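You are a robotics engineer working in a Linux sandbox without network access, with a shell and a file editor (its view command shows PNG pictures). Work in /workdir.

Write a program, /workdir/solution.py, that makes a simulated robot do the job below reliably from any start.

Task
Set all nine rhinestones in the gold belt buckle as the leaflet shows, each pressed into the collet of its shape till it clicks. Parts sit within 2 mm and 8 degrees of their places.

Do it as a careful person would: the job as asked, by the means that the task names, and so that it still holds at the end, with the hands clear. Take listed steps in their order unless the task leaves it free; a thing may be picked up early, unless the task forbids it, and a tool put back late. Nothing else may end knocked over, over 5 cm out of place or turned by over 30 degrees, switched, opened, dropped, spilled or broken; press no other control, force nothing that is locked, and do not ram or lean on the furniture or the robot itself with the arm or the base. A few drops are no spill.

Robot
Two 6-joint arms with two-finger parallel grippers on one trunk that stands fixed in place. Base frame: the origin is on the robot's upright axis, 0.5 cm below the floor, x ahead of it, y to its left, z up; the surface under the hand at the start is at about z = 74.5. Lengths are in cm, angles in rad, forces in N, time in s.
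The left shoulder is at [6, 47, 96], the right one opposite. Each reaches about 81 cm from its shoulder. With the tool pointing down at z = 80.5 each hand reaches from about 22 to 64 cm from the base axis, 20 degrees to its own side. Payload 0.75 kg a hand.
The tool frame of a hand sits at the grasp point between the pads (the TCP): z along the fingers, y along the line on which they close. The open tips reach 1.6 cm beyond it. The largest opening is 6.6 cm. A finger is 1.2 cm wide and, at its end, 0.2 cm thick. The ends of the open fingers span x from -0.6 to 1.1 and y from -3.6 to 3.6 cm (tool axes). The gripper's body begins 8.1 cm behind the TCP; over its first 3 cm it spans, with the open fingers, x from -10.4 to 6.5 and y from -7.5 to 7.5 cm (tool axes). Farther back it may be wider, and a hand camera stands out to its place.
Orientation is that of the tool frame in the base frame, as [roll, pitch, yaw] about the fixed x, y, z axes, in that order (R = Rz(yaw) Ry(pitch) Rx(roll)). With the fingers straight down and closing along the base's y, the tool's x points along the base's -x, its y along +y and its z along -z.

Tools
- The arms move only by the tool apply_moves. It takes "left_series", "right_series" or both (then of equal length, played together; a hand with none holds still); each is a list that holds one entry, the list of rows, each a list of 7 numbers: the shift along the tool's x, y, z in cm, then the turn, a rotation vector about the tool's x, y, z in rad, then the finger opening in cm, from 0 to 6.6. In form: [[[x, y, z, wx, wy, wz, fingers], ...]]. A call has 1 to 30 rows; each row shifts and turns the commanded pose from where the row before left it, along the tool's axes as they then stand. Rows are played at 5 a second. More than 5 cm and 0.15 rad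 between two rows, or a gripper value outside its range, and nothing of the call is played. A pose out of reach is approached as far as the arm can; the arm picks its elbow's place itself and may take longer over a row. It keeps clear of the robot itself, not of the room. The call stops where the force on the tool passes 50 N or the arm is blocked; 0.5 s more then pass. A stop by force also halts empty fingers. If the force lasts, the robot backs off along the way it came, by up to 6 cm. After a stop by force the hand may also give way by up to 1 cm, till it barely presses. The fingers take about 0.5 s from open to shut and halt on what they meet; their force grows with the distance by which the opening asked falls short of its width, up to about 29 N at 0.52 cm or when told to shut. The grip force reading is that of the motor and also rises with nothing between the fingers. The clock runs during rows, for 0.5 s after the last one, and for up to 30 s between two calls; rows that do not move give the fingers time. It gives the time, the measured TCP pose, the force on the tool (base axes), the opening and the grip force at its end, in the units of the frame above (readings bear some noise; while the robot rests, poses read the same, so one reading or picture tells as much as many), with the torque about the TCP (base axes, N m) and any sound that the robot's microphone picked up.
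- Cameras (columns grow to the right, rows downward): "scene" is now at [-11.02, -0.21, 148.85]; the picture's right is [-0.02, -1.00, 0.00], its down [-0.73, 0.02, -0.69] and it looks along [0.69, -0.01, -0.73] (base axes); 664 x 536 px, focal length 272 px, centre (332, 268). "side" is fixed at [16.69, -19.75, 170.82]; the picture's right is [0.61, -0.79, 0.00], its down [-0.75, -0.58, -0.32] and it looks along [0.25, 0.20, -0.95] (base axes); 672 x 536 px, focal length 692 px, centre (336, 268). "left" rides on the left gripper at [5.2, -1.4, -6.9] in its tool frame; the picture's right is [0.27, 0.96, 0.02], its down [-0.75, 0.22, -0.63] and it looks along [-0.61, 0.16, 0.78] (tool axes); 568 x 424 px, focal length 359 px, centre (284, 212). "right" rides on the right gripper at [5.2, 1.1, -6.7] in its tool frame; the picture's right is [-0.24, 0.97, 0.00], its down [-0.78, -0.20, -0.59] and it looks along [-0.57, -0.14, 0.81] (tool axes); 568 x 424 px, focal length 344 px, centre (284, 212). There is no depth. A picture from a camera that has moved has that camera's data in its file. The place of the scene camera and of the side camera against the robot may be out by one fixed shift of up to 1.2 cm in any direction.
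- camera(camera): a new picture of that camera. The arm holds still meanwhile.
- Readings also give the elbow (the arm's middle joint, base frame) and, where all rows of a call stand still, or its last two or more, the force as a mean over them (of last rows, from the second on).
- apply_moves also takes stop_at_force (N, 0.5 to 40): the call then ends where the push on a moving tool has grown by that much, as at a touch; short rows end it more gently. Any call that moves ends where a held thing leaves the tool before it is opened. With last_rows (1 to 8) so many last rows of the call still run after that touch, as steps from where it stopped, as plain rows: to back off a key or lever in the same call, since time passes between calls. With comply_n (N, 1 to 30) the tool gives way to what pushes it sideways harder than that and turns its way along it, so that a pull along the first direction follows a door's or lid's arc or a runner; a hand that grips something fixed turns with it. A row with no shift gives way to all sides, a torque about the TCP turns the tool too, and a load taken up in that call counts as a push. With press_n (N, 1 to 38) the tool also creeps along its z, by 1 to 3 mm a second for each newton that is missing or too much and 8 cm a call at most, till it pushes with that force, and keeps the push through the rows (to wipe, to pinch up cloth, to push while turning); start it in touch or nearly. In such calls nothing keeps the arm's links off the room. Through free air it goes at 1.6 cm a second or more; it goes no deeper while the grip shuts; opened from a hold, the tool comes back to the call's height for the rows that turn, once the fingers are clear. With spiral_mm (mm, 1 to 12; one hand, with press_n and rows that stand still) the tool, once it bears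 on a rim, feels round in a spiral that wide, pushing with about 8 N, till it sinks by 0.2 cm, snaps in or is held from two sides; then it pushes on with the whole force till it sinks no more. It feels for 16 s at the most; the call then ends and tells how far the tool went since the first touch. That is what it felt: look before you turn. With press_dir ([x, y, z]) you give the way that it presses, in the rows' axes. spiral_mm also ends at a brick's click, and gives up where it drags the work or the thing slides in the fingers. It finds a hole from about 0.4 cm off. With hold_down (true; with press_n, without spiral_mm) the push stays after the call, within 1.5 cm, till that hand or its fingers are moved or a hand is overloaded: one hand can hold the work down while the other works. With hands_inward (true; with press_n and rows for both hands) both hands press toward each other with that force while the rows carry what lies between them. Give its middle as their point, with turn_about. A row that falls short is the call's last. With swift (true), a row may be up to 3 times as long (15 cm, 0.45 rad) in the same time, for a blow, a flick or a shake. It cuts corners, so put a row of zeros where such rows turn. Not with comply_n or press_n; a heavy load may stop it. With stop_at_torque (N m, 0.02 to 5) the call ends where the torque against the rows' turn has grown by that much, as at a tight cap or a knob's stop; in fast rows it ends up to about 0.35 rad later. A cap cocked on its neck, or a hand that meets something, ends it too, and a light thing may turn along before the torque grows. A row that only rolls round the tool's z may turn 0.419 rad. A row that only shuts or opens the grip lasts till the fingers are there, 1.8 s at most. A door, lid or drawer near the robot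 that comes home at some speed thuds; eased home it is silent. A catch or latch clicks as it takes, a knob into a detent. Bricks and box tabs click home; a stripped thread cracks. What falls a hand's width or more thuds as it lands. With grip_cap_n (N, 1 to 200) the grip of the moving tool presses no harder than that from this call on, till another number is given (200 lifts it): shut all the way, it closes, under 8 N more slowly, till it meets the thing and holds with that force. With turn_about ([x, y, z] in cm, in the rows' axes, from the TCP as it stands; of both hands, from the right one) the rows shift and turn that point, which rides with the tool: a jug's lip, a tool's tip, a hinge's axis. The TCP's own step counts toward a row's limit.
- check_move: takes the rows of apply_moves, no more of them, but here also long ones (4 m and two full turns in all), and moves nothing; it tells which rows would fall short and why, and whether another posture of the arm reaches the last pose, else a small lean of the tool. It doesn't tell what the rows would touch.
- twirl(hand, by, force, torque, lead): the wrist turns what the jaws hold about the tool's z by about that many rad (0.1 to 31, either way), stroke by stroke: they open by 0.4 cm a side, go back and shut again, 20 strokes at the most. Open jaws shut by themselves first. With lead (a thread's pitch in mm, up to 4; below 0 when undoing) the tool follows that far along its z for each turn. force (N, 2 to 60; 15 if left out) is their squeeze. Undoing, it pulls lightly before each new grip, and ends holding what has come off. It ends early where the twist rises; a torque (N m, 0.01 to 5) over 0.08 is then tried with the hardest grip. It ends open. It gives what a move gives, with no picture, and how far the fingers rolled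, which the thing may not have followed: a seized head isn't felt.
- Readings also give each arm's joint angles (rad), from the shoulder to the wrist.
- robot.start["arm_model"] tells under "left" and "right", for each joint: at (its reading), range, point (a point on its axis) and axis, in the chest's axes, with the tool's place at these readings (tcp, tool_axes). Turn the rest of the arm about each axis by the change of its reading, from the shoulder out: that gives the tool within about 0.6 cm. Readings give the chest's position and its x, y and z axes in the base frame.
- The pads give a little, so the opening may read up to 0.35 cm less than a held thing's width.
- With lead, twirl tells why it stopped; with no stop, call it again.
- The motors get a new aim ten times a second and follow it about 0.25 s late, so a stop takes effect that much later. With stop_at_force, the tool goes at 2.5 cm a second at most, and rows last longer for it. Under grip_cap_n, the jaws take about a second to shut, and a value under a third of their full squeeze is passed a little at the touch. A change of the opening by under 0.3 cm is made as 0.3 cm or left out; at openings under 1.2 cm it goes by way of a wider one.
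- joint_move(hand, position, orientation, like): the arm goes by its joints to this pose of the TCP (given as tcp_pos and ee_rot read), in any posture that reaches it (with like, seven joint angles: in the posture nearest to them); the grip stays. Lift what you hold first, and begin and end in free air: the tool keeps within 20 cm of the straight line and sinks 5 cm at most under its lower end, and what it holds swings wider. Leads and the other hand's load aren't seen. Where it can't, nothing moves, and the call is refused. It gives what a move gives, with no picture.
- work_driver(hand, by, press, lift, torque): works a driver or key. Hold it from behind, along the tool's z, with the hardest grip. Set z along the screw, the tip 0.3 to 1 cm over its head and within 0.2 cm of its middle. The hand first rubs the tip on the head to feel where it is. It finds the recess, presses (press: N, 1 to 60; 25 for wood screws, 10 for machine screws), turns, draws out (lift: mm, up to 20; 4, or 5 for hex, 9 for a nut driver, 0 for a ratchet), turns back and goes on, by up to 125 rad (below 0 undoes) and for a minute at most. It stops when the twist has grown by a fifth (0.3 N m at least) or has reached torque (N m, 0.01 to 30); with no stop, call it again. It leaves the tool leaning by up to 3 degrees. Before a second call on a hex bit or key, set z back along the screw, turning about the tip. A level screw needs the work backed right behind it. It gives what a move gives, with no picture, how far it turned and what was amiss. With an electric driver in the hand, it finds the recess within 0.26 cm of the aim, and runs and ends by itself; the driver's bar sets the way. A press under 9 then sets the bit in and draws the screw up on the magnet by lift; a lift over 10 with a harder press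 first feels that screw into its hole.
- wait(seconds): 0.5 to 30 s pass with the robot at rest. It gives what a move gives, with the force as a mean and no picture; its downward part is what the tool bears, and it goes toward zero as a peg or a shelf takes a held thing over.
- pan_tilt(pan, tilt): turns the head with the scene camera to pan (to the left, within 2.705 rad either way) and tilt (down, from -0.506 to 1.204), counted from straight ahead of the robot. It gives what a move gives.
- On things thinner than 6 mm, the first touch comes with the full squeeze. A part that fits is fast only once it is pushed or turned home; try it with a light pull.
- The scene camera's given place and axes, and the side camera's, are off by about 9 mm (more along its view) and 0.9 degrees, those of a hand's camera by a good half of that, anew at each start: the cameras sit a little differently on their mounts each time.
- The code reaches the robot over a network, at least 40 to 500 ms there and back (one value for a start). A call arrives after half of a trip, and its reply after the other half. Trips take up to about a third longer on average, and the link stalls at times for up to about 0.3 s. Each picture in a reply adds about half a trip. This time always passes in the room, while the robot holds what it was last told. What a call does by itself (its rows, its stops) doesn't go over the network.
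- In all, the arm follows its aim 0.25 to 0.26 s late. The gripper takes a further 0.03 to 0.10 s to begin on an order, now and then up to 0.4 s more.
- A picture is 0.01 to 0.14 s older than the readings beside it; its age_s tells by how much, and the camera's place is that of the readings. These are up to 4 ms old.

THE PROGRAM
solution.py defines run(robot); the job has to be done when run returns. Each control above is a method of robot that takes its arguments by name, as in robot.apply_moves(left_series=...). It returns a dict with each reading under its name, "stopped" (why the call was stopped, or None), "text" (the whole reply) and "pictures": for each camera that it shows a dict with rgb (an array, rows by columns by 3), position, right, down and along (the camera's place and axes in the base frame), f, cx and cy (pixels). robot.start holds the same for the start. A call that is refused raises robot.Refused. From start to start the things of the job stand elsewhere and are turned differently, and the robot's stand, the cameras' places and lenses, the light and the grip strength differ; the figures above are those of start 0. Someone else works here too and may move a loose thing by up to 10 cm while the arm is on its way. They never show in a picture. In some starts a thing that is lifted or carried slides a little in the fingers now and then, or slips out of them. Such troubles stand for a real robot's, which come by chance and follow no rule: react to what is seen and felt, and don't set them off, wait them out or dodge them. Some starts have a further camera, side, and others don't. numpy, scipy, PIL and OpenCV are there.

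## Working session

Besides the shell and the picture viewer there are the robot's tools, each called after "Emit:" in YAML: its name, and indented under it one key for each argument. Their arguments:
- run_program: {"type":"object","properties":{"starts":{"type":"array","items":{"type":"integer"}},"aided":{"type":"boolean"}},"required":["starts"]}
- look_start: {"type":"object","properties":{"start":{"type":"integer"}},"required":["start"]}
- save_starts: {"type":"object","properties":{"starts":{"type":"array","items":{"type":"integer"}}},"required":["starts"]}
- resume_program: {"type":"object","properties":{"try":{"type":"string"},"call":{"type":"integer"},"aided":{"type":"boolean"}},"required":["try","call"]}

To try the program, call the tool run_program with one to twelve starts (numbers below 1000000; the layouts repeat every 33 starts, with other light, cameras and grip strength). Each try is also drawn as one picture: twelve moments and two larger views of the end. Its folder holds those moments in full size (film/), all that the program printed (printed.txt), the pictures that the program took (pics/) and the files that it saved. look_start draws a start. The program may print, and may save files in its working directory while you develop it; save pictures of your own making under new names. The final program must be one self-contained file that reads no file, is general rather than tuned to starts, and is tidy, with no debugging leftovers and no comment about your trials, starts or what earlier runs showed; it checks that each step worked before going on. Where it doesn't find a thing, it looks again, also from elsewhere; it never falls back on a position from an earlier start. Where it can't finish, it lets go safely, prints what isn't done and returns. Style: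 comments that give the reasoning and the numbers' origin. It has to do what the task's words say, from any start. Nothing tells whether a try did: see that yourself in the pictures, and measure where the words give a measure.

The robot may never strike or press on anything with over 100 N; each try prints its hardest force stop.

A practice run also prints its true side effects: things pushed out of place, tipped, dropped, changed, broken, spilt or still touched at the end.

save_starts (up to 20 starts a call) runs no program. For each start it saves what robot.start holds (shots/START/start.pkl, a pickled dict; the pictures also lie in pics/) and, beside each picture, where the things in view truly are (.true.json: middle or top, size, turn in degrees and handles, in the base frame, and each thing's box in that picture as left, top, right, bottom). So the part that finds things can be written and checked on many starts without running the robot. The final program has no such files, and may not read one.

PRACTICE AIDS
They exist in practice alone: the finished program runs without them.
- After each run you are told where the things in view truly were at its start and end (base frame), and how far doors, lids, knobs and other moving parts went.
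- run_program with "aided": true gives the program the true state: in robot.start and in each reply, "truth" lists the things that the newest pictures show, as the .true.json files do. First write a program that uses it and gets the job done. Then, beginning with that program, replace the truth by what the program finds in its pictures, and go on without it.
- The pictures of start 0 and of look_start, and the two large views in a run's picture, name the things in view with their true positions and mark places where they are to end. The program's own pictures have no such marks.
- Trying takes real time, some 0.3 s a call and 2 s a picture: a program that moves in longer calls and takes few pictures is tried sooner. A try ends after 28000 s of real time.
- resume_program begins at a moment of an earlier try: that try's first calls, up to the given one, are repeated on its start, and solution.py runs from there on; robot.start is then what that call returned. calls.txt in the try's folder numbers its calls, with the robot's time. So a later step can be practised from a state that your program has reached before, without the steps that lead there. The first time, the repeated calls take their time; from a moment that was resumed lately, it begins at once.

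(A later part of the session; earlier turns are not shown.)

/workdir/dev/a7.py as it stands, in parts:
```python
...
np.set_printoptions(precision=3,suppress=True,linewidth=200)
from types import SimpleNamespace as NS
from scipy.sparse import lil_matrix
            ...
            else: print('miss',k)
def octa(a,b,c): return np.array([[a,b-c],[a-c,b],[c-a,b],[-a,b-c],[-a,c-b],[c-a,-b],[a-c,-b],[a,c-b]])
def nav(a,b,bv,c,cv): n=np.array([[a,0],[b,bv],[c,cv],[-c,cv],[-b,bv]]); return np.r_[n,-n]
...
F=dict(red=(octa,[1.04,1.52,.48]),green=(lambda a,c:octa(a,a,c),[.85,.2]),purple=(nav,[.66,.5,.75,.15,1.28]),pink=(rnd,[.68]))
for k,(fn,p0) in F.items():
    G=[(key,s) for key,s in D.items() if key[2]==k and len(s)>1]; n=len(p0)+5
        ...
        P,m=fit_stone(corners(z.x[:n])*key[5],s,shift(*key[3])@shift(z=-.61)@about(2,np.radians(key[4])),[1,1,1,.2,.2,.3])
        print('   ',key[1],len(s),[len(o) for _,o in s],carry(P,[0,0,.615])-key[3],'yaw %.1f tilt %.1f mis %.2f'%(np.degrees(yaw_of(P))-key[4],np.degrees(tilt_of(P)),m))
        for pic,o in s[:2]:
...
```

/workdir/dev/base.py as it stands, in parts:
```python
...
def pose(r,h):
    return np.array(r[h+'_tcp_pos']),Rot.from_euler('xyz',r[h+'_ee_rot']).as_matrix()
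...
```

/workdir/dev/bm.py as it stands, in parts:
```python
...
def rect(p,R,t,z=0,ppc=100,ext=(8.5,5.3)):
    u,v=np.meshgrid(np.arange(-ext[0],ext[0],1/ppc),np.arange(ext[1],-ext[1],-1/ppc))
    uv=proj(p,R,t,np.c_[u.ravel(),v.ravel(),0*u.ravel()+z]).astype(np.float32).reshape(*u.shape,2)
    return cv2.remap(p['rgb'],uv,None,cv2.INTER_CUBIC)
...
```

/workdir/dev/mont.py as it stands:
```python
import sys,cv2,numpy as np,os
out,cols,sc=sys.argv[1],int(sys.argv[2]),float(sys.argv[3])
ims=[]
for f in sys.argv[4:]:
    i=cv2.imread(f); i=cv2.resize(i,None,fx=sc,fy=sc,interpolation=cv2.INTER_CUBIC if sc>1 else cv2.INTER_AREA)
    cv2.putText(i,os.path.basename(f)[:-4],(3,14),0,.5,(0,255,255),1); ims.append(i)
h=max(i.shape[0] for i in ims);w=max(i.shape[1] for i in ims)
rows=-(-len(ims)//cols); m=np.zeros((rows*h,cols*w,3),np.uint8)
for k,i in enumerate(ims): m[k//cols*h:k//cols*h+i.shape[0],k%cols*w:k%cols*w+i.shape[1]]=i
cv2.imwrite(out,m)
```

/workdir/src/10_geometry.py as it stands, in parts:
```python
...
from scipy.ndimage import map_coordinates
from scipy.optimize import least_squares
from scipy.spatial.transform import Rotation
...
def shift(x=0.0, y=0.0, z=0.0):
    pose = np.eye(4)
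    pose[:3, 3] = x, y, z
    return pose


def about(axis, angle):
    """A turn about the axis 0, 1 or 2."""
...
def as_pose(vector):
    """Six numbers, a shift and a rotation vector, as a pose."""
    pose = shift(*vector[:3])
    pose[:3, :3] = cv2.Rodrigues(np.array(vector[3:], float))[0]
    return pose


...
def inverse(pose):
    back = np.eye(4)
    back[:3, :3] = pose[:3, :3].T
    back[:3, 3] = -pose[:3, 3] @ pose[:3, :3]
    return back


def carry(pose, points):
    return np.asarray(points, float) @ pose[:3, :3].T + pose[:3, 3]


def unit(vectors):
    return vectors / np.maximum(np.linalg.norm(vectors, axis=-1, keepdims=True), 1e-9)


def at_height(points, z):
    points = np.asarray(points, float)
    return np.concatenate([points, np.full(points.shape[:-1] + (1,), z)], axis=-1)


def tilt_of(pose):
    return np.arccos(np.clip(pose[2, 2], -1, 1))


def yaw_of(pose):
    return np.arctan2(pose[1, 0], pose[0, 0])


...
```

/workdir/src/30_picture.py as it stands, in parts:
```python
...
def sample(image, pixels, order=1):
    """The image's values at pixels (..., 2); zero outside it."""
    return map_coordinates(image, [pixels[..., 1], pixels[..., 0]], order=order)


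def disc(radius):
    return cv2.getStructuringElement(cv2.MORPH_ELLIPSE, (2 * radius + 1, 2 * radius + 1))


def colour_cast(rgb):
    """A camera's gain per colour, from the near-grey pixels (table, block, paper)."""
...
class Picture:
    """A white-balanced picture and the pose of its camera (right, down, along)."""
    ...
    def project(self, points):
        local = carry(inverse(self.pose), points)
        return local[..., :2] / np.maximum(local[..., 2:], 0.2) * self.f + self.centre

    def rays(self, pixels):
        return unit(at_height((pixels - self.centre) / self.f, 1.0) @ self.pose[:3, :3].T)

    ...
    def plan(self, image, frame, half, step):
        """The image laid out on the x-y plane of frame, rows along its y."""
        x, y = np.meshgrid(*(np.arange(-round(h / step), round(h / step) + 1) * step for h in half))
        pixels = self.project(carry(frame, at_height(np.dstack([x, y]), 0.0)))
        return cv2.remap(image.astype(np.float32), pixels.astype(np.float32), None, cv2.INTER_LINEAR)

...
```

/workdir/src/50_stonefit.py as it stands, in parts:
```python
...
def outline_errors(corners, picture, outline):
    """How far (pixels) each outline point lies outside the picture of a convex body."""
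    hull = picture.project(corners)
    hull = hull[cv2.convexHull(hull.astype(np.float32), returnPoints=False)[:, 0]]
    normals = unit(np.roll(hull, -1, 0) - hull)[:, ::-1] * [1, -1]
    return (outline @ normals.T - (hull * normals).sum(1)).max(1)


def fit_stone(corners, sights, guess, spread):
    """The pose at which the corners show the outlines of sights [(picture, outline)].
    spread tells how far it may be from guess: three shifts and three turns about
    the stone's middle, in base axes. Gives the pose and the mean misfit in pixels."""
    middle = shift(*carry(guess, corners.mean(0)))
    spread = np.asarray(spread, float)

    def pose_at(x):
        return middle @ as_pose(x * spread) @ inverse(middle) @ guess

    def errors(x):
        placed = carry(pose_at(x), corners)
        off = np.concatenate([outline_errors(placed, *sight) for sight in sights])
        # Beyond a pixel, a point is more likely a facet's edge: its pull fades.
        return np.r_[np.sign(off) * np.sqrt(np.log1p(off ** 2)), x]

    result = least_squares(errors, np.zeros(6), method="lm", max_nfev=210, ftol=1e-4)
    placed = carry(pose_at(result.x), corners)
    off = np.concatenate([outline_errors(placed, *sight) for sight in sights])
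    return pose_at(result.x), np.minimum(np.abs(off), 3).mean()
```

```bash
cd /workdir && sed -i 's/^from scipy.optimize import least_squares/from scipy.optimize import least_squares, minimize\nfrom scipy.spatial import ConvexHull/' src/10_geometry.py && cat > dev/a7b.py <<'EOF'
src=open('dev/a7.py').read(); exec(src[:src.index('for k,(fn,p0)')])
def plain(c,pic,lim):
    H=ConvexHull(c); v=unit(pic.pose[:3,3]-c[H.simplices].mean(1)); return np.unique(H.simplices[(H.equations[:,:3]*v).sum(1)>lim])
for lim in (0,.15,.25,.35):
  for k,(fn,p0) in F.items():
    G=[(key,s) for key,s in D.items() if key[2]==k and len(s)>1]; n=len(p0)+5
    def corners(p): f=fn(*p[5:]); return np.r_[at_height(f,0),at_height(f,p[0]),at_height(f*p[3],p[1]),at_height(f*p[4],p[2])]
    x0=np.r_[.75,1.0,1.17,.82,.55,p0]
    PS=[fit_stone(corners(x0)*key[5],s,shift(*key[3])@shift(z=-.61)@about(2,np.radians(key[4])),[1,1,1,.001,.001,.3])[0] for key,s in G]
    V=[(key,P,si,plain(carry(P,corners(x0)),si[0],lim)) for (key,s),P in zip(G,PS) for si in s]
    def f(x):
        o=[]
        for i,(key,P,si,inner) in enumerate(V):
            y=x[n+3*i:][:3]; c=carry(P@about(2,y[2]),corners(x[:n])*key[5])
            o.append(np.maximum(outline_errors(c,si[0],si[1]+y[:2]),0)+np.minimum(outline_errors(c[inner],si[0],si[1]+y[:2]),0))
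        return np.concatenate(o+[(x[:n]-x0)*3,x[n:]*.3])
    z=least_squares(f,np.r_[x0,np.zeros(3*len(V))],loss='cauchy',f_scale=.3,x_scale='jac',max_nfev=60)
    print(lim,k,len(V),z.x[:n],'misfit %.2f'%np.minimum(abs(z.fun),3).mean(),'shift',z.x[n:].reshape(-1,3).std(0))
EOF
python3 dev/a7b.py; python3 - <<'EOF'
import json,glob
for s in range(1,20):
    th={}
    for f in glob.glob(f'/workdir/shots/{s}/pics/*.true.json'):
        for t in json.load(open(f))['things']: th[t['name']]=t
    print(s,[th[k]['size'] for k in ('gold belt buckle','oblong red rhinestone','square green rhinestone','pointed purple rhinestone','round pink rhinestone') if k in th])
EOF
```

```text
0 red 7 [0.713 0.842 1.113 0.937 0.544 1.019 1.475 0.463] misfit 0.46 shift [0.601 0.784 0.008]
0 green 11 [0.71  0.961 1.144 0.87  0.539 0.824 0.176] misfit 0.69 shift [0.493 0.954 0.007]
0 purple 15 [0.72  0.974 1.115 0.878 0.301 0.617 0.46  0.746 0.127 1.262] misfit 0.51 shift [0.513 0.629 0.026]
0 pink 11 [0.66  0.933 1.167 0.852 0.465 0.695] misfit 0.45 shift [0.424 0.403 0.154]
0.15 red 7 [0.753 0.916 1.076 0.856 0.507 1.021 1.47  0.459] misfit 0.34 shift [0.554 0.674 0.006]
0.15 green 11 [0.753 1.01  1.072 0.789 0.549 0.837 0.187] misfit 0.64 shift [0.342 0.32  0.006]
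0.15 purple 15 [0.708 0.988 0.855 0.854 0.538 0.622 0.471 0.749 0.137 1.268] misfit 0.45 shift [0.434 0.427 0.02 ]
0.15 pink 11 [0.82  1.173 1.041 0.503 0.526 0.693] misfit 0.36 shift [0.357 0.464 0.35 ]
0.25 red 7 [0.799 0.999 1.11  0.527 0.426 1.019 1.482 0.457] misfit 0.22 shift [0.337 0.515 0.006]
0.25 green 11 [0.778 1.135 0.787 0.662 0.532 0.837 0.176] misfit 0.31 shift [0.929 0.41  0.035]
0.25 purple 15 [0.833 1.214 1.031 0.405 0.487 0.648 0.484 0.759 0.132 1.268] misfit 0.22 shift [0.459 0.415 0.011]
0.25 pink 11 [0.829 1.211 1.063 0.424 0.501 0.699] misfit 0.21 shift [0.485 0.436 0.328]
0.35 red 7 [0.823 0.948 1.145 0.264 0.    1.023 1.491 0.46 ] misfit 0.17 shift [0.545 0.494 0.006]
0.35 green 11 [0.774 1.116 0.629 0.677 0.529 0.843 0.184] misfit 0.17 shift [0.553 0.406 0.007]
0.35 purple 15 [0.833 1.205 1.088 0.426 0.472 0.651 0.487 0.765 0.134 1.272] misfit 0.11 shift [0.445 0.479 0.013]
0.35 pink 11 [0.816 1.158 1.092 0.541 0.511 0.707] misfit 0.11 shift [0.281 0.553 0.126]
1 [[15.9, 9.6, 0.7], [2.0, 3.0, 1.2], [1.7, 1.7, 1.2], [1.3, 2.5, 1.2], [1.3, 1.3, 1.2]]
2 [[16.6, 10.1, 0.7], [2.1, 3.1, 1.2], [1.8, 1.8, 1.2], [1.4, 2.6, 1.2], [1.4, 1.4, 1.2]]
3 [[16.4, 9.9, 0.7], [2.1, 3.1, 1.2], [1.7, 1.7, 1.2], [1.3, 2.6, 1.2], [1.4, 1.4, 1.2]]
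4 [[16.0, 9.7, 0.7], [2.1, 3.0, 1.2], [1.7, 1.7, 1.2], [1.3, 2.5, 1.2], [1.4, 1.4, 1.2]]
5 [[16.0, 9.7, 0.7], [2.1, 3.0, 1.2], [1.7, 1.7, 1.2], [1.3, 2.5, 1.2], [1.4, 1.4, 1.2]]
6 [[16.2, 9.8, 0.7], [2.1, 3.0, 1.2], [1.7, 1.7, 1.2], [1.3, 2.6, 1.2], [1.4, 1.4, 1.2]]
7 [[16.3, 9.8, 0.7], [2.1, 3.1, 1.2], [1.7, 1.7, 1.2], [1.3, 2.6, 1.2], [1.4, 1.4, 1.2]]
8 [[16.1, 9.7, 0.7], [2.1, 3.0, 1.2], [1.7, 1.7, 1.2], [1.3, 2.6, 1.2], [1.4, 1.4, 1.2]]
9 [[16.5, 10.0, 0.7], [2.1, 3.1, 1.2], [1.7, 1.7, 1.2], [1.4, 2.6, 1.2], [1.4, 1.4, 1.2]]
10 [[16.8, 10.1, 0.7], [2.2, 3.1, 1.3], [1.8, 1.8, 1.3], [1.4, 2.7, 1.3], [1.4, 1.4, 1.3]]
11 [[16.4, 9.9, 0.7], [2.1, 3.1, 1.2], [1.7, 1.7, 1.2], [1.3, 2.6, 1.2], [1.4, 1.4, 1.2]]
12 [[16.6, 10.0, 0.7], [2.1, 3.1, 1.2], [1.8, 1.8, 1.2], [1.4, 2.6, 1.2], [1.4, 1.4, 1.2]]
13 [[16.6, 10.0, 0.7], [2.1, 3.1, 1.2], [1.7, 1.7, 1.2], [1.4, 2.6, 1.2], [1.4, 1.4, 1.2]]
14 [[15.8, 9.6, 0.6], [2.0, 3.0, 1.2], [1.7, 1.7, 1.2], [1.3, 2.5, 1.2], [1.3, 1.3, 1.2]]
15 [[17.0, 10.3, 0.7], [2.2, 3.2, 1.3], [1.8, 1.8, 1.3], [1.4, 2.7, 1.3], [1.4, 1.4, 1.3]]
16 [[2.2, 3.2, 1.3], [1.8, 1.8, 1.3], [1.4, 2.7, 1.3], [1.4, 1.4, 1.3]]
17 [[16.8, 10.1, 0.7], [2.2, 3.1, 1.3], [1.8, 1.8, 1.3], [1.4, 2.7, 1.3], [1.4, 1.4, 1.3]]
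18 [[16.0, 9.7, 0.7], [2.1, 3.0, 1.2], [1.7, 1.7, 1.2], [1.3, 2.5, 1.2], [1.4, 1.4, 1.2]]
19 [[16.7, 10.1, 0.7], [2.2, 3.1, 1.3], [1.8, 1.8, 1.3], [1.4, 2.7, 1.3], [1.4, 1.4, 1.3]]
```

```bash
cd /workdir && cat > dev/a11.py <<'EOF'
import sys; sys.path.insert(0,'dev')
from bm import *
W=pickle.load(open('dev/views2.pkl','rb'))
rows=[]
for run in ('005_start6','005_start9'):
    row=[]
    for z in (0.1,-0.3):
        S=[]
        for w in W:
            if w[0]!=run: continue
            im=rect(w[1]['pictures'][w[1]['hand']],w[2],w[3],z,30,(12,9)).astype(float); im[im.sum(2)==0]=np.nan; S.append(im)
        im=(255*(np.nan_to_num(np.nanmedian(S,0))/255)**.6).astype(np.uint8)
        for a in range(0,720,30):
            for b in range(0,540,30): cv2.drawMarker(im,(a,b),(255,0,0) if (a-360)%150 and (b-270)%150 else (0,0,255),0,3)
        row.append(im)
    rows.append(np.hstack(row))
cv2.imwrite('dev/m.png',np.vstack(rows)[:,:,::-1])
EOF
rm -f dev/m.png; python3 dev/a11.py
```

```text
(no output)
```

View /workdir/dev/m.png

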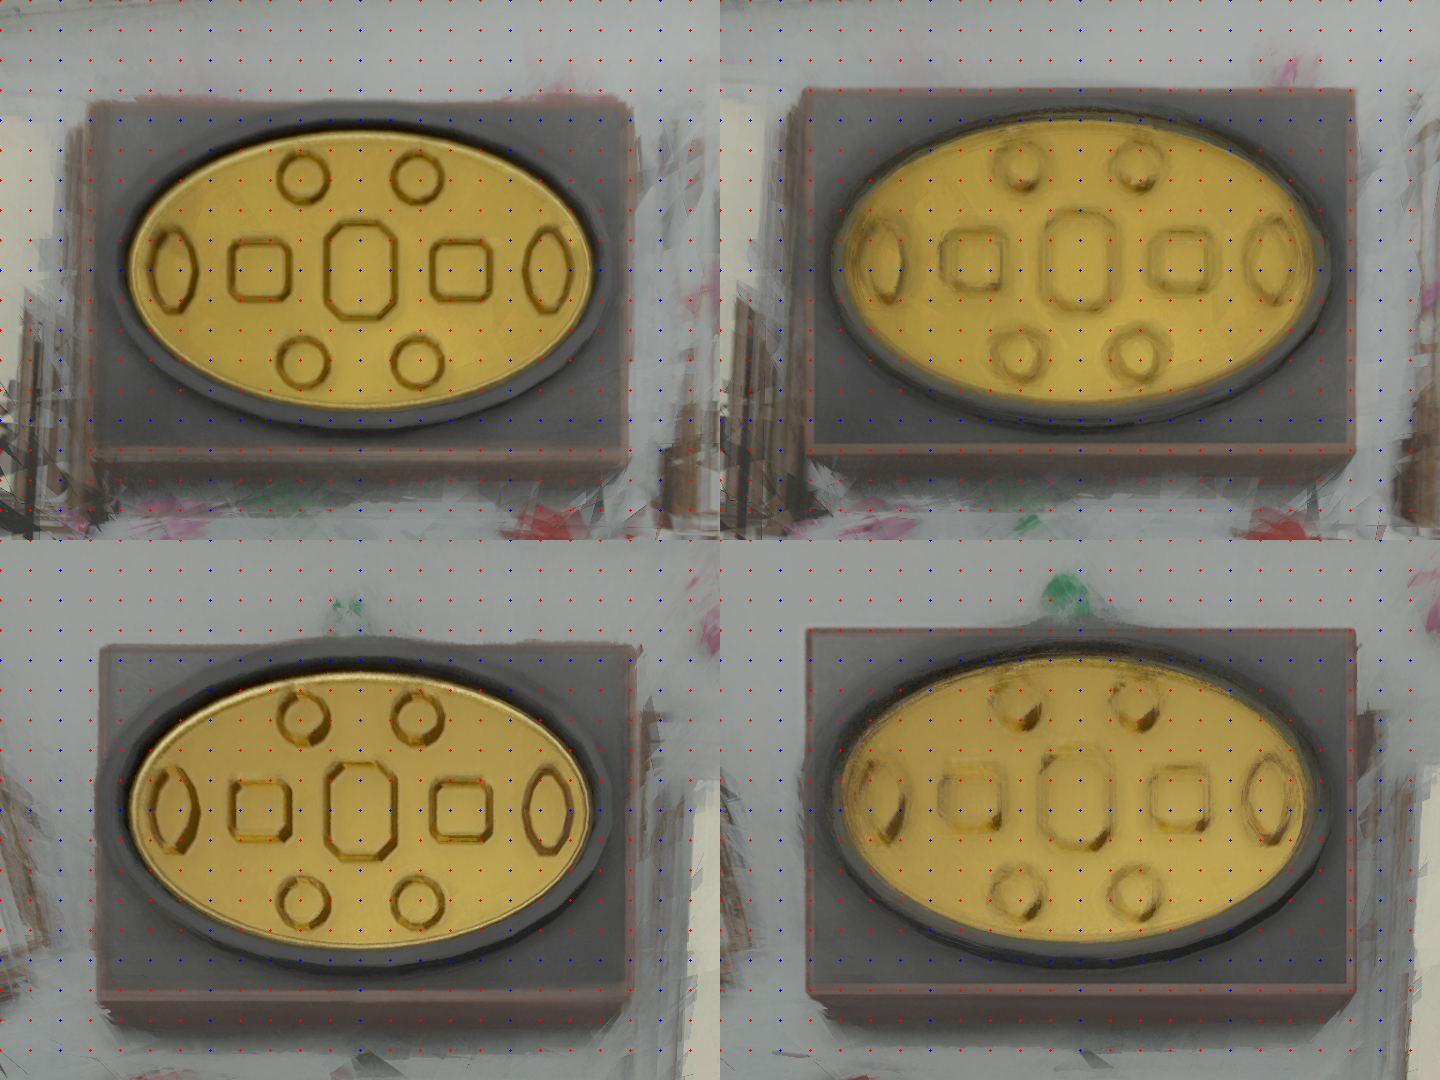

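```bash
cd /workdir && cat > dev/a12.py <<'EOF'
import json,glob,numpy as np
R={}
for s in range(1,20):
    th={}
    for f in glob.glob(f'/workdir/shots/{s}/pics/*.true.json'):
        for t in json.load(open(f))['things']:
            if 'centre' in t: th[t['name'],tuple(t['centre'])]=t
    b=[t for t in th.values() if 'buckle' in t['name']]
    if not b: continue
    b=np.array(b[0]['centre'])
    for t in th.values():
        d=np.array(t['centre'])-b; n=t['name']
        if 'rhinestone' in n: n='rhinestone'
        if n=='leaflet' and abs(d[1])>20: n='other leaflet'
        if n=='stone board': d[1]=abs(d[1])
        R.setdefault(n,[]).append([t['centre'][0],d[0],d[1],t['centre'][1],t['foot_top_z'][1]-b[2]+2.7,*t['size'][:2]])
for n,v in sorted(R.items()):
    v=np.array(v)
    if abs(v[:,2]).min()<52 or v[:,3].max()>8: print(f'{n:28}',len(v),' '.join(f'{k} {a:.0f}..{c:.0f}' for k,a,c in zip(('x','dx','dy','y','h','sx','sy'),v.min(0),v.max(0))))
v=np.array(R['rhinestone']); print(np.percentile(np.hypot(v[:,1],v[:,2]),[50,80,90,95,100])); print(np.sort(v[:,2])[[0,1,2,3,4,-5,-4,-3,-2,-1]]); print(np.sort(v[:,1])[[0,1,2,3,4,-5,-4,-3,-2,-1]])
EOF
python3 dev/a12.py; rm -f dev/m.png; python3 dev/mont.py dev/m.png 3 0.75 runs/005_start6/pics/005_scene.png runs/005_start9/pics/005_scene.png shots/7/pics/*scene.png shots/8/pics/*side.png shots/15/pics/*side.png shots/3/pics/*side.png
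```

```text
bead board                   5 x 42..48 dx -7..5 dy -46..-39 y -54..-28 h 1..1 sx 10..11 sy 15..16
faceted blue bead            2 x 45..48 dx -1..4 dy -43..-41 y -48..-31 h 3..3 sx 2..2 sy 2..2
faceted pink bead            11 x 32..49 dx -12..1 dy -46..-31 y -52..-34 h 2..3 sx 2..2 sy 2..2
gold belt buckle             18 x 41..51 dx 0..0 dy 0..0 y -17..11 h 3..3 sx 16..17 sy 10..10
gold spacer bead             14 x 36..53 dx -9..3 dy -48..-35 y -53..-26 h 2..2 sx 2..2 sy 2..2
leaflet                      8 x 67..74 dx 20..26 dy -11..10 y -14..16 h 25..28 sx 39..44 sy 18..20
red barrel bead              11 x 39..53 dx -6..7 dy -40..-34 y -56..-23 h 3..3 sx 2..2 sy 2..2
rhinestone                   162 x 24..68 dx -22..22 dy -33..27 y -42..38 h 1..2 sx 1..2 sy 1..3
round cream bead             5 x 29..46 dx -12..-1 dy -46..-35 y -54..-42 h 2..2 sx 2..2 sy 2..2
stone board                  36 x 30..55 dx -13..5 dy 15..24 y -34..33 h 1..1 sx 10..12 sy 16..18
[17.82580193 24.89976004 28.7299795  30.80972049 33.41810886]
[-33.4 -31.8 -31.7 -31.  -30.1  25.8  26.   26.2  26.9  27.1]
[-21.6 -21.1 -20.7 -20.6 -20.5  12.4  12.8  13.4  19.   22.3]
```

View /workdir/dev/m.png

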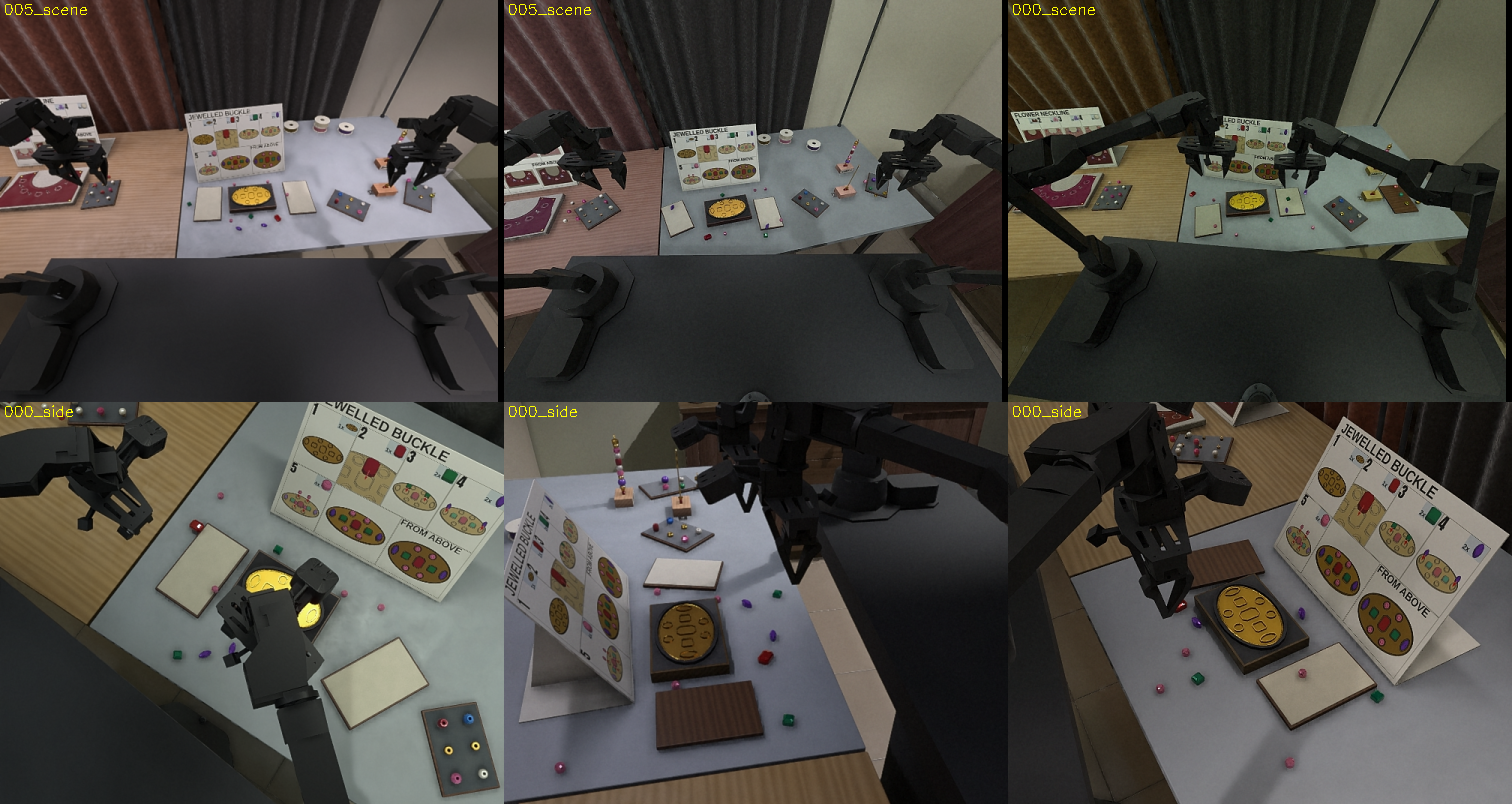

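```bash
cd /workdir && cat > src/20_shapes.py <<'EOF'
# ---------------------------------------------------------------------------
# Shapes, measured with the hand cameras for a buckle 16.25 cm long. Buckle,
# block and stones share one scale, which the program measures anew.
# The buckle's x runs along it; its origin is the middle of its face.
# ---------------------------------------------------------------------------

BUCKLE = np.array([8.12, 4.91])  # half axes
BLOCK = np.array([9.7, 6.4])  # half sides of the block that cradles it
FACE_HEIGHT = 2.7  # of the buckle's face over the table
WALL, FLARE, WALL_WIDTH = 0.383, 0.06, 0.198  # a collet's wall
GIRDLE, STONE_HEIGHT = 0.79, 1.2  # a stone's sides are upright as far as the girdle
MIDDLE = np.array([0.0, 0.0, 0.55])  # of a stone, from the middle of its flat back


def octagon(a, b, corner):
    half = np.array([[a, b - corner], [a - corner, b], [corner - a, b], [-a, b - corner]])
    return np.r_[half, -half]


def navette(width, flank, tip):
    half = np.array([[width, 0], flank, tip, [-tip[0], tip[1]], [-flank[0], flank[1]]])
    return np.r_[half, -half]


def circle(count):
    angles = (np.arange(count) + 0.5) * 2 * np.pi / count
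    return np.c_[np.cos(angles), np.sin(angles)]


def mirrored(x, y):
    return sorted(set(itertools.product((x, -x), (y, -y))))


class Kind:
    """One cut of stone and its collets.

    colour: hue, its tolerance and the least saturation of a pixel;
    saturation: the range of a whole stone's upper quartile, which parts red from pink;
    turns: in how many ways it fits its collet;
    faces: directions (degrees) of the sides to grip it by, each with a cost."""

    def __init__(self, name, colour, saturation, foot, collet, places, turns, faces):
        self.name, self.colour, self.saturation = name, colour, saturation
        self.foot, self.collet, self.places = foot, collet, places
        self.turns = np.arange(turns) * 2 * np.pi / turns
        self.faces = [(np.radians(angle) + turn, cost) for turn in self.turns for angle, cost in faces]
        self.area = ConvexHull(foot).volume
        self.corners = np.r_[at_height(foot, 0.0), at_height(foot, GIRDLE),
                             at_height(0.8 * foot, 1.02), at_height(0.5 * foot, STONE_HEIGHT)]
        self.hull = ConvexHull(self.corners)


# In the leaflet's order. A pointed stone's ends are only 3 mm wide: a poor grip.
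KINDS = [
    Kind("oblong red", (355, 14, 0.36), (0.64, 1.1), octagon(1.04, 1.51, 0.47),
         octagon(1.084, 1.561, 0.502), mirrored(0, 0), 2, [(0, 0), (90, 0)]),
    Kind("square green", (145, 45, 0.22), (0.4, 1.1), octagon(0.85, 0.85, 0.19),
         octagon(0.894, 0.894, 0.213), mirrored(3.519, 0), 4, [(0, 0)]),
    Kind("pointed purple", (270, 28, 0.28), (0.42, 1.1), navette(0.66, [0.49, 0.765], [0.135, 1.275]),
         navette(0.702, [0.539, 0.775], [0.174, 1.32]), mirrored(6.5625, 0), 2,
         [(-12.3, 0), (12.3, 0), (90, 1.5)]),
    Kind("round pink", (335, 24, 0.22), (0.33, 0.68), 0.707 * circle(12),
         0.752 * circle(12), mirrored(1.997, 3.233), 12, [(0, 0)]),
]


def wall_cuts():
    """Cuts through the collets' walls, about every 0.3 cm. Gives each cut's four
    corners (inner foot, inner top, outer top, outer foot) and the wall's direction."""
    cuts, directions = [], []
    for kind in KINDS:
        for place, (a, b) in itertools.product(kind.places, zip(kind.collet, np.roll(kind.collet, -1, 0))):
            along = unit(b - a)
            outward = np.outer([0, FLARE, WALL_WIDTH, WALL_WIDTH], [along[1], -along[0]])
            count = max(1, int(np.linalg.norm(b - a) / 0.3))
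            for point in np.linspace(a, b, count + 2)[1:-1]:
                cuts.append(np.c_[point + place + outward, [0, WALL, WALL, 0]])
                directions.append([*along, 0])
    return np.array(cuts), np.array(directions)


CUTS, CUT_DIRECTIONS = wall_cuts()

# The hand, in the tool's axes. A finger is a wedge; each row gives a z, the
# wedge's x from and to, and its y from and to, beyond half the opening.
FINGER = np.array([[1.58, -0.15, 0.85, 0.0, 0.2], [1.2, -0.3, 1.0, 0.03, 0.4],
                   [0.6, -0.6, 1.15, 0.08, 0.7], [0.0, -0.85, 1.35, 0.12, 1.0],
                   [-1.0, -1.3, 1.7, 0.2, 1.5], [-2.0, -1.7, 2.0, 0.28, 1.95],
                   [-3.0, -2.1, 2.3, 0.35, 2.4], [-4.7, -2.85, 2.85, 0.5, 2.8]])
FINGER_POINTS = np.array([(x, y, z) for z, x0, x1, y0, y1 in FINGER
                          for x in np.linspace(x0, x1, 3) for y in (y0, y1)])
TIP = np.array([0.35, 0.0, 1.58])
BODY = np.array([*itertools.product((-2.5, 2.5), (-7.5, -4, 0, 4, 7.5), (-7.6,)),  # the rail
                 *itertools.product((-10.5, -8, -5.5), (-2.3, 0, 2.3), (-9.6, -13.7)),  # the rear bracket
                 *itertools.product((4, 6.6), (-2.8, 0, 2.8), (-6.3, -9.3)),  # the camera
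                 *itertools.product((-4, 4), (-4, 4), (-13, -22))])  # the wrist


def finger(opening, sign):
    return (FINGER_POINTS + [0, opening / 2, 0]) * [1, sign, 1]


EOF
cat > src/40_buckle.py <<'EOF'
# ---------------------------------------------------------------------------
# The buckle and the leaflet in a picture
# ---------------------------------------------------------------------------


def spot_buckle(picture, level):
    """The rough pose of a gold oval of the buckle's size on a dark ground, or None."""
    step, half = 0.2, np.array([30.0, 50.0])
    frame = shift(50.0, 0.0, level)  # all of the table that the arms reach
    gold = (picture.plan(picture.gold(), frame, half, step) > 0.5).astype(np.uint8)
    gold = cv2.morphologyEx(cv2.morphologyEx(gold, cv2.MORPH_CLOSE, disc(2)), cv2.MORPH_OPEN, disc(3))
    best, best_score = None, 0.0
    for contour in cv2.findContours(gold, cv2.RETR_LIST, cv2.CHAIN_APPROX_NONE)[0]:
        m = cv2.moments(cv2.convexHull(contour))
        if m["m00"] * step ** 2 < 50:
            continue
        spread, axes = np.linalg.eigh(np.array([[m["mu20"], m["mu11"]], [m["mu11"], m["mu02"]]]) / m["m00"])
        size = 2 * step * np.sqrt(spread[::-1])  # an ellipse's half axes are twice its deviations
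        along = axes[:, 1] * (-1 if axes[1, 1] > 0 else 1)
        pose = frame @ shift(*(np.array([m["m10"], m["m01"]]) / m["m00"] * step - half))
        pose = pose @ about(2, np.arctan2(along[1], along[0]))
        inside, around = (np.median(sample(picture.value, picture.project(carry(pose, at_height(ring, 0)))))
                          for ring in (0.7 * size * circle(60), (size + 0.7) * circle(60)))
        # The leaflet's drawings are ovals too, but darker than the paper round them.
        score = 0.3 + (inside - around) / (inside + around + 1) - 2 * np.abs(np.log(size / BUCKLE)).max()
        if score > best_score:
            best, best_score = pose, score
    return best


def lock_on_buckle(picture, guess, scale):
    """Draws a pose that is up to 2 cm off to within a few pixels: first by the gold
    oval's edge, then by the collets' rims, on pictures that are less and less blurred."""
    gold = cv2.morphologyEx(picture.gold(), cv2.MORPH_CLOSE, disc(2))
    middle = picture.project(guess[:3, 3])
    contours = cv2.findContours(gold, cv2.RETR_EXTERNAL, cv2.CHAIN_APPROX_NONE)[0]
    if not contours:
        return guess
    oval = np.zeros_like(gold)
    cv2.fillPoly(oval, [max(contours, key=lambda c: cv2.pointPolygonTest(cv2.convexHull(c), middle, True))], 1)
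    light = np.log(picture.rgb[..., :2].mean(2) + 20)
    edges = np.minimum(np.hypot(cv2.Sobel(light, -1, 1, 0), cv2.Sobel(light, -1, 0, 1)), 0.6)
    edges *= cv2.erode(oval, disc(6))
    rim, walls = at_height(BUCKLE * circle(200), 0) * scale, CUTS.mean(1) * scale
    units = np.array([1, 1, 1, 1 / 8, 1 / 8, 1 / 8])  # a turn counts as far as it moves the buckle's ends

    def mean_at(image, points, x):
        pixels = picture.project(carry(guess @ as_pose(x * units), points))
        return sample(image, np.clip(pixels, 0, np.array(image.shape[::-1]) - 1)).mean()

    def mismatch(x, soft_oval, soft_edges, grow):
        step = mean_at(soft_oval, rim / grow, x) - mean_at(soft_oval, rim * grow, x)
        return 0.003 * x @ x - step - mean_at(soft_edges, walls, x)

    x = np.zeros(6)
    for blur, oval_weight, edge_weight in ((14, 1, 0), (7, 1, 1), (3.5, 0.2, 3), (2, 0.2, 3)):
        soft = (oval_weight * cv2.GaussianBlur(oval.astype(float), (0, 0), blur),
                edge_weight * cv2.GaussianBlur(edges.astype(float), (0, 0), blur), 1 + 0.006 * blur)
        x = minimize(mismatch, x, soft, method="BFGS", options={"eps": 1e-3, "maxiter": 40}).x
    return guess @ as_pose(x * units)


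def wall_edges(picture, pose, scale, reach):
    """Seeks the collets' edges within reach pixels of where pose puts them. Gives the
    model's points, the edges' normals in the picture, and where along these they lie."""
    cuts = picture.project(carry(pose, CUTS * scale))
    along = unit(picture.project(carry(pose, (CUTS[:, 1] + 0.05 * CUT_DIRECTIONS) * scale)) - cuts[:, 1])
    normals = along[:, ::-1] * [-1, 1]
    normals *= np.sign(((cuts[:, 2] - cuts[:, 1]) * normals).sum(1))[:, None]
    across = (cuts * normals[:, None]).sum(2)
    # A wall's side shows as a dark band; its two edges part only if it is 3 pixels wide.
    shown = np.diff(across, axis=1)[:, ::2] > 3
    bare = cv2.erode(cv2.morphologyEx(picture.gold(), cv2.MORPH_CLOSE, disc(7)) & ~picture.fingers, disc(2))
    shown = np.repeat(shown & (sample(bare, cuts, 0) > 0).reshape(-1, 2, 2).all(2), 2, axis=1)
    offsets = np.arange(-reach - 0.7, reach + 0.71, 0.1)
    light = sample(picture.rgb[..., :2].mean(2), cuts[:, :, None] + normals[:, None, None] * offsets[:, None])
    steps = (light[..., 14:] - light[..., :-14]) * np.array([-1, 1, -1, 1])[:, None]
    if reach > 2:  # a wide search could mix up the edges, so it moves a cut's edges together
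        steps = np.repeat((steps * shown[..., None]).sum(1, keepdims=True), 4, axis=1)
    best = steps.argmax(2)
    cut, edge = np.nonzero(shown & (steps.max(2) > 8) & (best > 0) & (best < steps.shape[2] - 1))
    return CUTS[cut, edge] * scale, normals[cut], across[cut, edge] + offsets[7:-7][best[cut, edge]]


def fit_buckle(picture, guess, scale, spread):
    """The buckle's pose from its collets' edges, or None if they don't bear it out.
    spread tells how far it may be from guess: three shifts and three turns."""
    def errors(x, points, normals, found):
        pixels = picture.project(carry(guess @ as_pose(x * spread), points))
        return np.r_[(pixels * normals).sum(1) - found, x]

    x = np.zeros(6)
    for reach in (7, 5, 3, 1.8):
        edges = wall_edges(picture, guess @ as_pose(x * spread), scale, reach)
        if len(edges[0]) < 40:
            return None
        result = least_squares(errors, x, args=edges, loss="cauchy", f_scale=0.7)
        x = result.x
    log("fit_buckle", len(edges[0]), np.median(np.abs(result.fun)), x * spread)  #DEV
    # A true fit is good to a fifth of a pixel; chance edges lie about one pixel off.
    return guess @ as_pose(x * spread) if np.median(np.abs(result.fun)) < 0.45 else None


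# The leaflet leans back at 70 degrees. Its dark drawings, on a card 42 cm wide:
# middle (from the middle of its foot) and half sides.
LEAFLET_SLOPE = np.radians(70)
DRAWINGS = np.array([[12.4, 7.1, 6.7, 4.3], [-2.5, 7.8, 6.7, 3.4], [-14.7, 20, 4.4, 2.2], [-4.9, 18.9, 5.4, 4.4]])


def spot_leaflet(picture, buckle):
    """The pose of the leaflet's foot, from its coloured drawings on white paper."""
    colourful = cv2.GaussianBlur(np.clip(picture.saturation, 0.12, 0.45), (0, 0), 1.0).astype(float)
    rings = np.array([[d[:2] + (d[2:] + grow) * circle(20) for d in DRAWINGS] for grow in (-0.9, 0.9)])
    rings = carry(about(0, LEAFLET_SLOPE), at_height(rings, 0))

    def foot(x):
        return shift(*(buckle[:3, 3] + [x[0], x[1], -FACE_HEIGHT])) @ about(2, x[2] - np.pi / 2)

    def mismatch(x):
        inside, outside = sample(colourful, picture.project(carry(foot(x), rings * x[3])))
        return (outside - inside).mean()

    grid = itertools.product(np.arange(8, 23, 1.5), np.arange(-18, 19, 1.5), np.arange(-0.36, 0.4, 0.12), (0.95, 1.02))
    return foot(minimize(mismatch, min(grid, key=mismatch), method="Nelder-Mead").x)


EOF
python3 - <<'EOF'
s=open('/workdir/src/50_stonefit.py').read()
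s=s[:s.index('def fit_stone')]+'''def plain_corners(kind, pose, picture):
    """The corners of those faces that show their colour. A face that the camera
    grazes within 16 degrees mirrors the table and may or may not be seen."""
    eye = carry(inverse(pose), picture.pose[:3, 3])
    facing = (unit(eye - kind.corners[kind.hull.simplices].mean(1)) * kind.hull.equations[:, :3]).sum(1)
    return np.unique(kind.hull.simplices[facing > 0.28])


def fit_stone(kind, scale, sights, guess, spread, slack=0.0):
    """The pose at which a stone shows the outlines of sights [(picture, outline)], and
    the mean misfit in pixels. spread tells how far it may be from guess: three shifts
    and three turns about its middle, in base axes. Each picture may be slack pixels off."""
    middle = shift(*carry(guess, MIDDLE))
    corners = kind.corners * scale

    def pose_at(x):
        return middle @ as_pose(x[:6] * spread) @ inverse(middle) @ guess

    def misses(x, plain):
        placed, off = carry(pose_at(x), corners), []
        for (picture, outline), sure, slip in zip(sights, plain, x[6:].reshape(-1, 2) * slack):
            outer = outline_errors(placed, picture, outline + slip)
            inner = outline_errors(placed[sure], picture, outline + slip)
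            off.append(np.maximum(outer, 0) + np.minimum(inner, 0))
        return np.concatenate(off)

    def errors(x, plain):
        # Beyond half a pixel, a point is more and more likely a facet's edge: its pull fades.
        off = misses(x, plain)
        return np.r_[np.sign(off) * np.sqrt(np.log1p((off / 0.5) ** 2)) * 0.6, x]

    x = np.zeros(6 + 2 * len(sights))
    for _ in range(2):
        plain = [plain_corners(kind, pose_at(x), picture) for picture, _ in sights]
        x = least_squares(errors, x, args=(plain,), max_nfev=15, ftol=1e-3).x
    return pose_at(x), np.minimum(np.abs(misses(x, plain)), 3).mean()


def crossing(sights):
    """The point nearest to the rays through the middles of the outlines."""
    across = [np.eye(3) - np.outer(ray, ray) for ray in (p.rays(o.mean(0)) for p, o in sights)]
    return np.linalg.solve(sum(across), sum(a @ p.pose[:3, 3] for a, (p, _) in zip(across, sights)))


def fit_lying_stone(kind, scale, sights):
    """A loose stone's pose and misfit. It is taken to lie flat on its back unless
    another attitude (leaning, on a side, face down) fits clearly better."""
    middle = shift(*crossing(sights))

    def rough(pose):
        placed = carry(pose, kind.corners * scale)
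        return sum(np.abs(outline_errors(placed, *sight)).mean() for sight in sights)

    def best_of(attitudes, tries, tilt):
        poses = [middle @ about(2, yaw) @ attitude @ shift(*-MIDDLE)
                 for attitude in attitudes for yaw in np.arange(0, 2 * np.pi, 0.27)]
        fits = [fit_stone(kind, scale, sights, pose, [0.5, 0.5, 0.5, tilt, tilt, 0.3], slack=1.0)
                for pose in sorted(poses, key=rough)[:tries]]
        return min(fits, key=lambda fit: fit[1])

    flat = best_of([np.eye(4)], 2, 0.0)
    sides = [about(1, np.pi / 2) @ about(2, angle) for angle in (0, np.pi / 2)]
    other = min(best_of([np.eye(4)], 1, 0.3), best_of(sides, 4, 0.2), best_of([about(0, np.pi)], 1, 0.1),
                key=lambda fit: fit[1])
    log("lying", kind.name, flat[1], other[1], np.degrees(tilt_of(other[0])))  #DEV
    return other if other[1] < 0.7 * flat[1] - 0.05 else flat


'''
open('/workdir/src/50_stonefit.py','w').write(s)
EOF
cat > dev/load.py <<'EOF'
import glob,pickle,json,time,sys,os
for f in sorted(glob.glob('/workdir/src/*.py')): exec(compile(open(f).read(),f,'exec'))
np.set_printoptions(precision=3,suppress=True,linewidth=200)
VERB=[0]
def log(*a):
    if VERB[0]: print(*[round(float(v),3) if isinstance(v,(float,np.floating)) else v for v in a])
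def things(s):
    th={}
    for f in glob.glob(f'/workdir/shots/{s}/pics/*.true.json'):
        for t in json.load(open(f))['things']:
            if 'centre' in t: th[t['name'],tuple(t['centre'])]=t
    return list(th.values())
EOF
cat > dev/t1.py <<'EOF'
exec(open('dev/load.py').read())
def one(tag,d,th):
    P=Picture(d,colour_cast(d['rgb'])); b=[t for t in th if 'buckle' in t['name']]; l=[t for t in th if t['name']=='leaflet' and abs(t['centre'][1])<30]
    B=spot_buckle(P,76.7)
    if B is None or not b: print(tag,'none' if B is None else 'no truth'); return
    b=b[0]; o=f"{tag} buckle {B[:3,3]-b['centre']} {np.degrees(yaw_of(B))-b['yaw']:.0f}"
    if l and 'scene' in tag:
        l=l[0]; t=time.time(); F=spot_leaflet(P,B); T=shift(*l['centre'])@about(2,np.radians(l['yaw']))@shift(y=-l['size'][1]/2)
        o+=f" leaflet {(F[:2,3]-B[:2,3])-(T[:2,3]-b['centre'][:2])} {np.degrees(yaw_of(F))-l['yaw']:.0f} {time.time()-t:.1f}s"
    print(o)
for s in range(1,20):
    st=pickle.load(open(f'shots/{s}/start.pkl','rb')); one(f'{s} scene',st['pictures']['scene'],things(s))
for run in ('005_start6','005_start9','003_start1'):
    L=pickle.load(open(f'runs/{run}/log.pkl','rb'))
    one(run+' scene',[r for r in L if r['call']=='cam' and 'scene' in r['pictures']][0]['pictures']['scene'],[t for r in L for t in r.get('truth',[])])
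EOF
python3 dev/t1.py
cat > dev/t2.py <<'EOF'
exec(open('dev/load.py').read())
src=open('dev/a7.py').read(); exec(src[src.index('from types'):src.index('def octa')])
VERB[0]=1
for key,s in D.items():
    if len(s)<2: continue
    kind=[k for k in KINDS if key[2] in k.name][0]
    a,b=min(itertools.combinations(s,2),key=lambda p:p[0][0].pose[:3,2]@p[1][0].pose[:3,2])
    t=time.time(); P,m=fit_lying_stone(kind,key[5],[a,b]); print('     ',carry(P,[0,0,.615])-key[3],'yaw %.1f'%((np.degrees(yaw_of(P))-key[4]+15)%30-15),'%.1fs'%(time.time()-t))
EOF
python3 dev/t2.py
```

```text
1 scene buckle [ 1.185 -0.566  0.8  ] 1
2 scene buckle [-0.861 -0.996  0.6  ] -1 leaflet [-0.083 -0.058] 1 0.2s
3 scene buckle [-0.903 -2.195  0.8  ] 1
4 scene buckle [-0.449  0.636  0.1  ] 1
5 scene buckle [0.052 1.453 0.6  ] 2
6 scene buckle [-0.665  0.359  0.5  ] 1 leaflet [0.187 0.416] -0 0.2s
7 scene buckle [-0.906 -0.145  0.2  ] 1
8 scene buckle [-0.913  0.064 -0.5  ] -0 leaflet [-0.621  0.496] -2 0.2s
9 scene buckle [-2.768  0.107  0.9  ] -1 leaflet [-0.713 -0.103] -0 0.2s
10 scene buckle [-0.913 -1.775  0.8  ] 1
11 scene buckle [-1.632  0.623 -0.2  ] -0 leaflet [-0.775  0.478] 1 0.2s
12 scene buckle [-0.266  0.722 -0.2  ] -1
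13 scene buckle [-1.286  0.528  0.8  ] 1 leaflet [-0.657 -0.042] 2 0.2s
14 scene buckle [-2.923 -0.91   0.5  ] 1
15 scene buckle [-0.345 -1.949 -0.9  ] 1 leaflet [-0.711  0.242] 1 0.2s
16 scene no truth
17 scene buckle [ 1.791  0.065 -0.9  ] 2
18 scene buckle [-0.397  1.1    0.3  ] 1
19 scene buckle [-2.774 -0.682  0.7  ] 2 leaflet [ -0.461 -13.809] -2 0.2s
005_start6 scene buckle [-0.627  0.353  0.5  ] 1 leaflet [0.053 0.386] 0 0.2s
005_start9 scene buckle [-2.617  0.278  0.9  ] 0 leaflet [-0.424  0.047] -1 0.2s
003_start1 scene buckle [ 1.468 -0.135  0.8  ] 1 leaflet [ 0.14  -0.462] -0 0.2s
lying square green 0.248 0.222 5.867
      [ 0.288 -0.113  0.087] yaw -0.7 0.4s
lying square green 0.984 1.029 7.28
      [ 0.244 -0.13  -0.019] yaw 0.3 0.3s
lying pointed purple 0.248 0.506 176.087
      [ 0.221 -0.157  0.068] yaw -0.7 0.3s
lying round pink 0.268 0.336 12.4
      [ 0.131 -0.135  0.07 ] yaw 0.2 0.5s
lying oblong red 0.226 0.152 2.588
      [-0.307 -0.051 -0.041] yaw -0.2 0.4s
lying pointed purple 0.414 0.261 8.257
      [-0.234 -0.048 -0.004] yaw 0.4 0.3s
lying oblong red 0.435 0.322 5.816
      [ 0.138  0.013 -0.042] yaw -0.5 0.3s
lying pointed purple 0.369 0.325 11.694
      [ 0.112 -0.08  -0.101] yaw 1.4 0.4s
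lying round pink 0.353 0.289 177.724
      [0.137 0.043 0.015] yaw -3.3 0.4s
lying square green 0.399 0.308 1.297
      [0.138 0.41  0.042] yaw -0.2 0.3s
lying pointed purple 0.4 0.746 2.79
      [ 0.096  0.498 -0.01 ] yaw 0.6 0.4s
lying round pink 0.38 0.347 15.53
      [ 0.142  0.462 -0.023] yaw -2.6 0.5s
```

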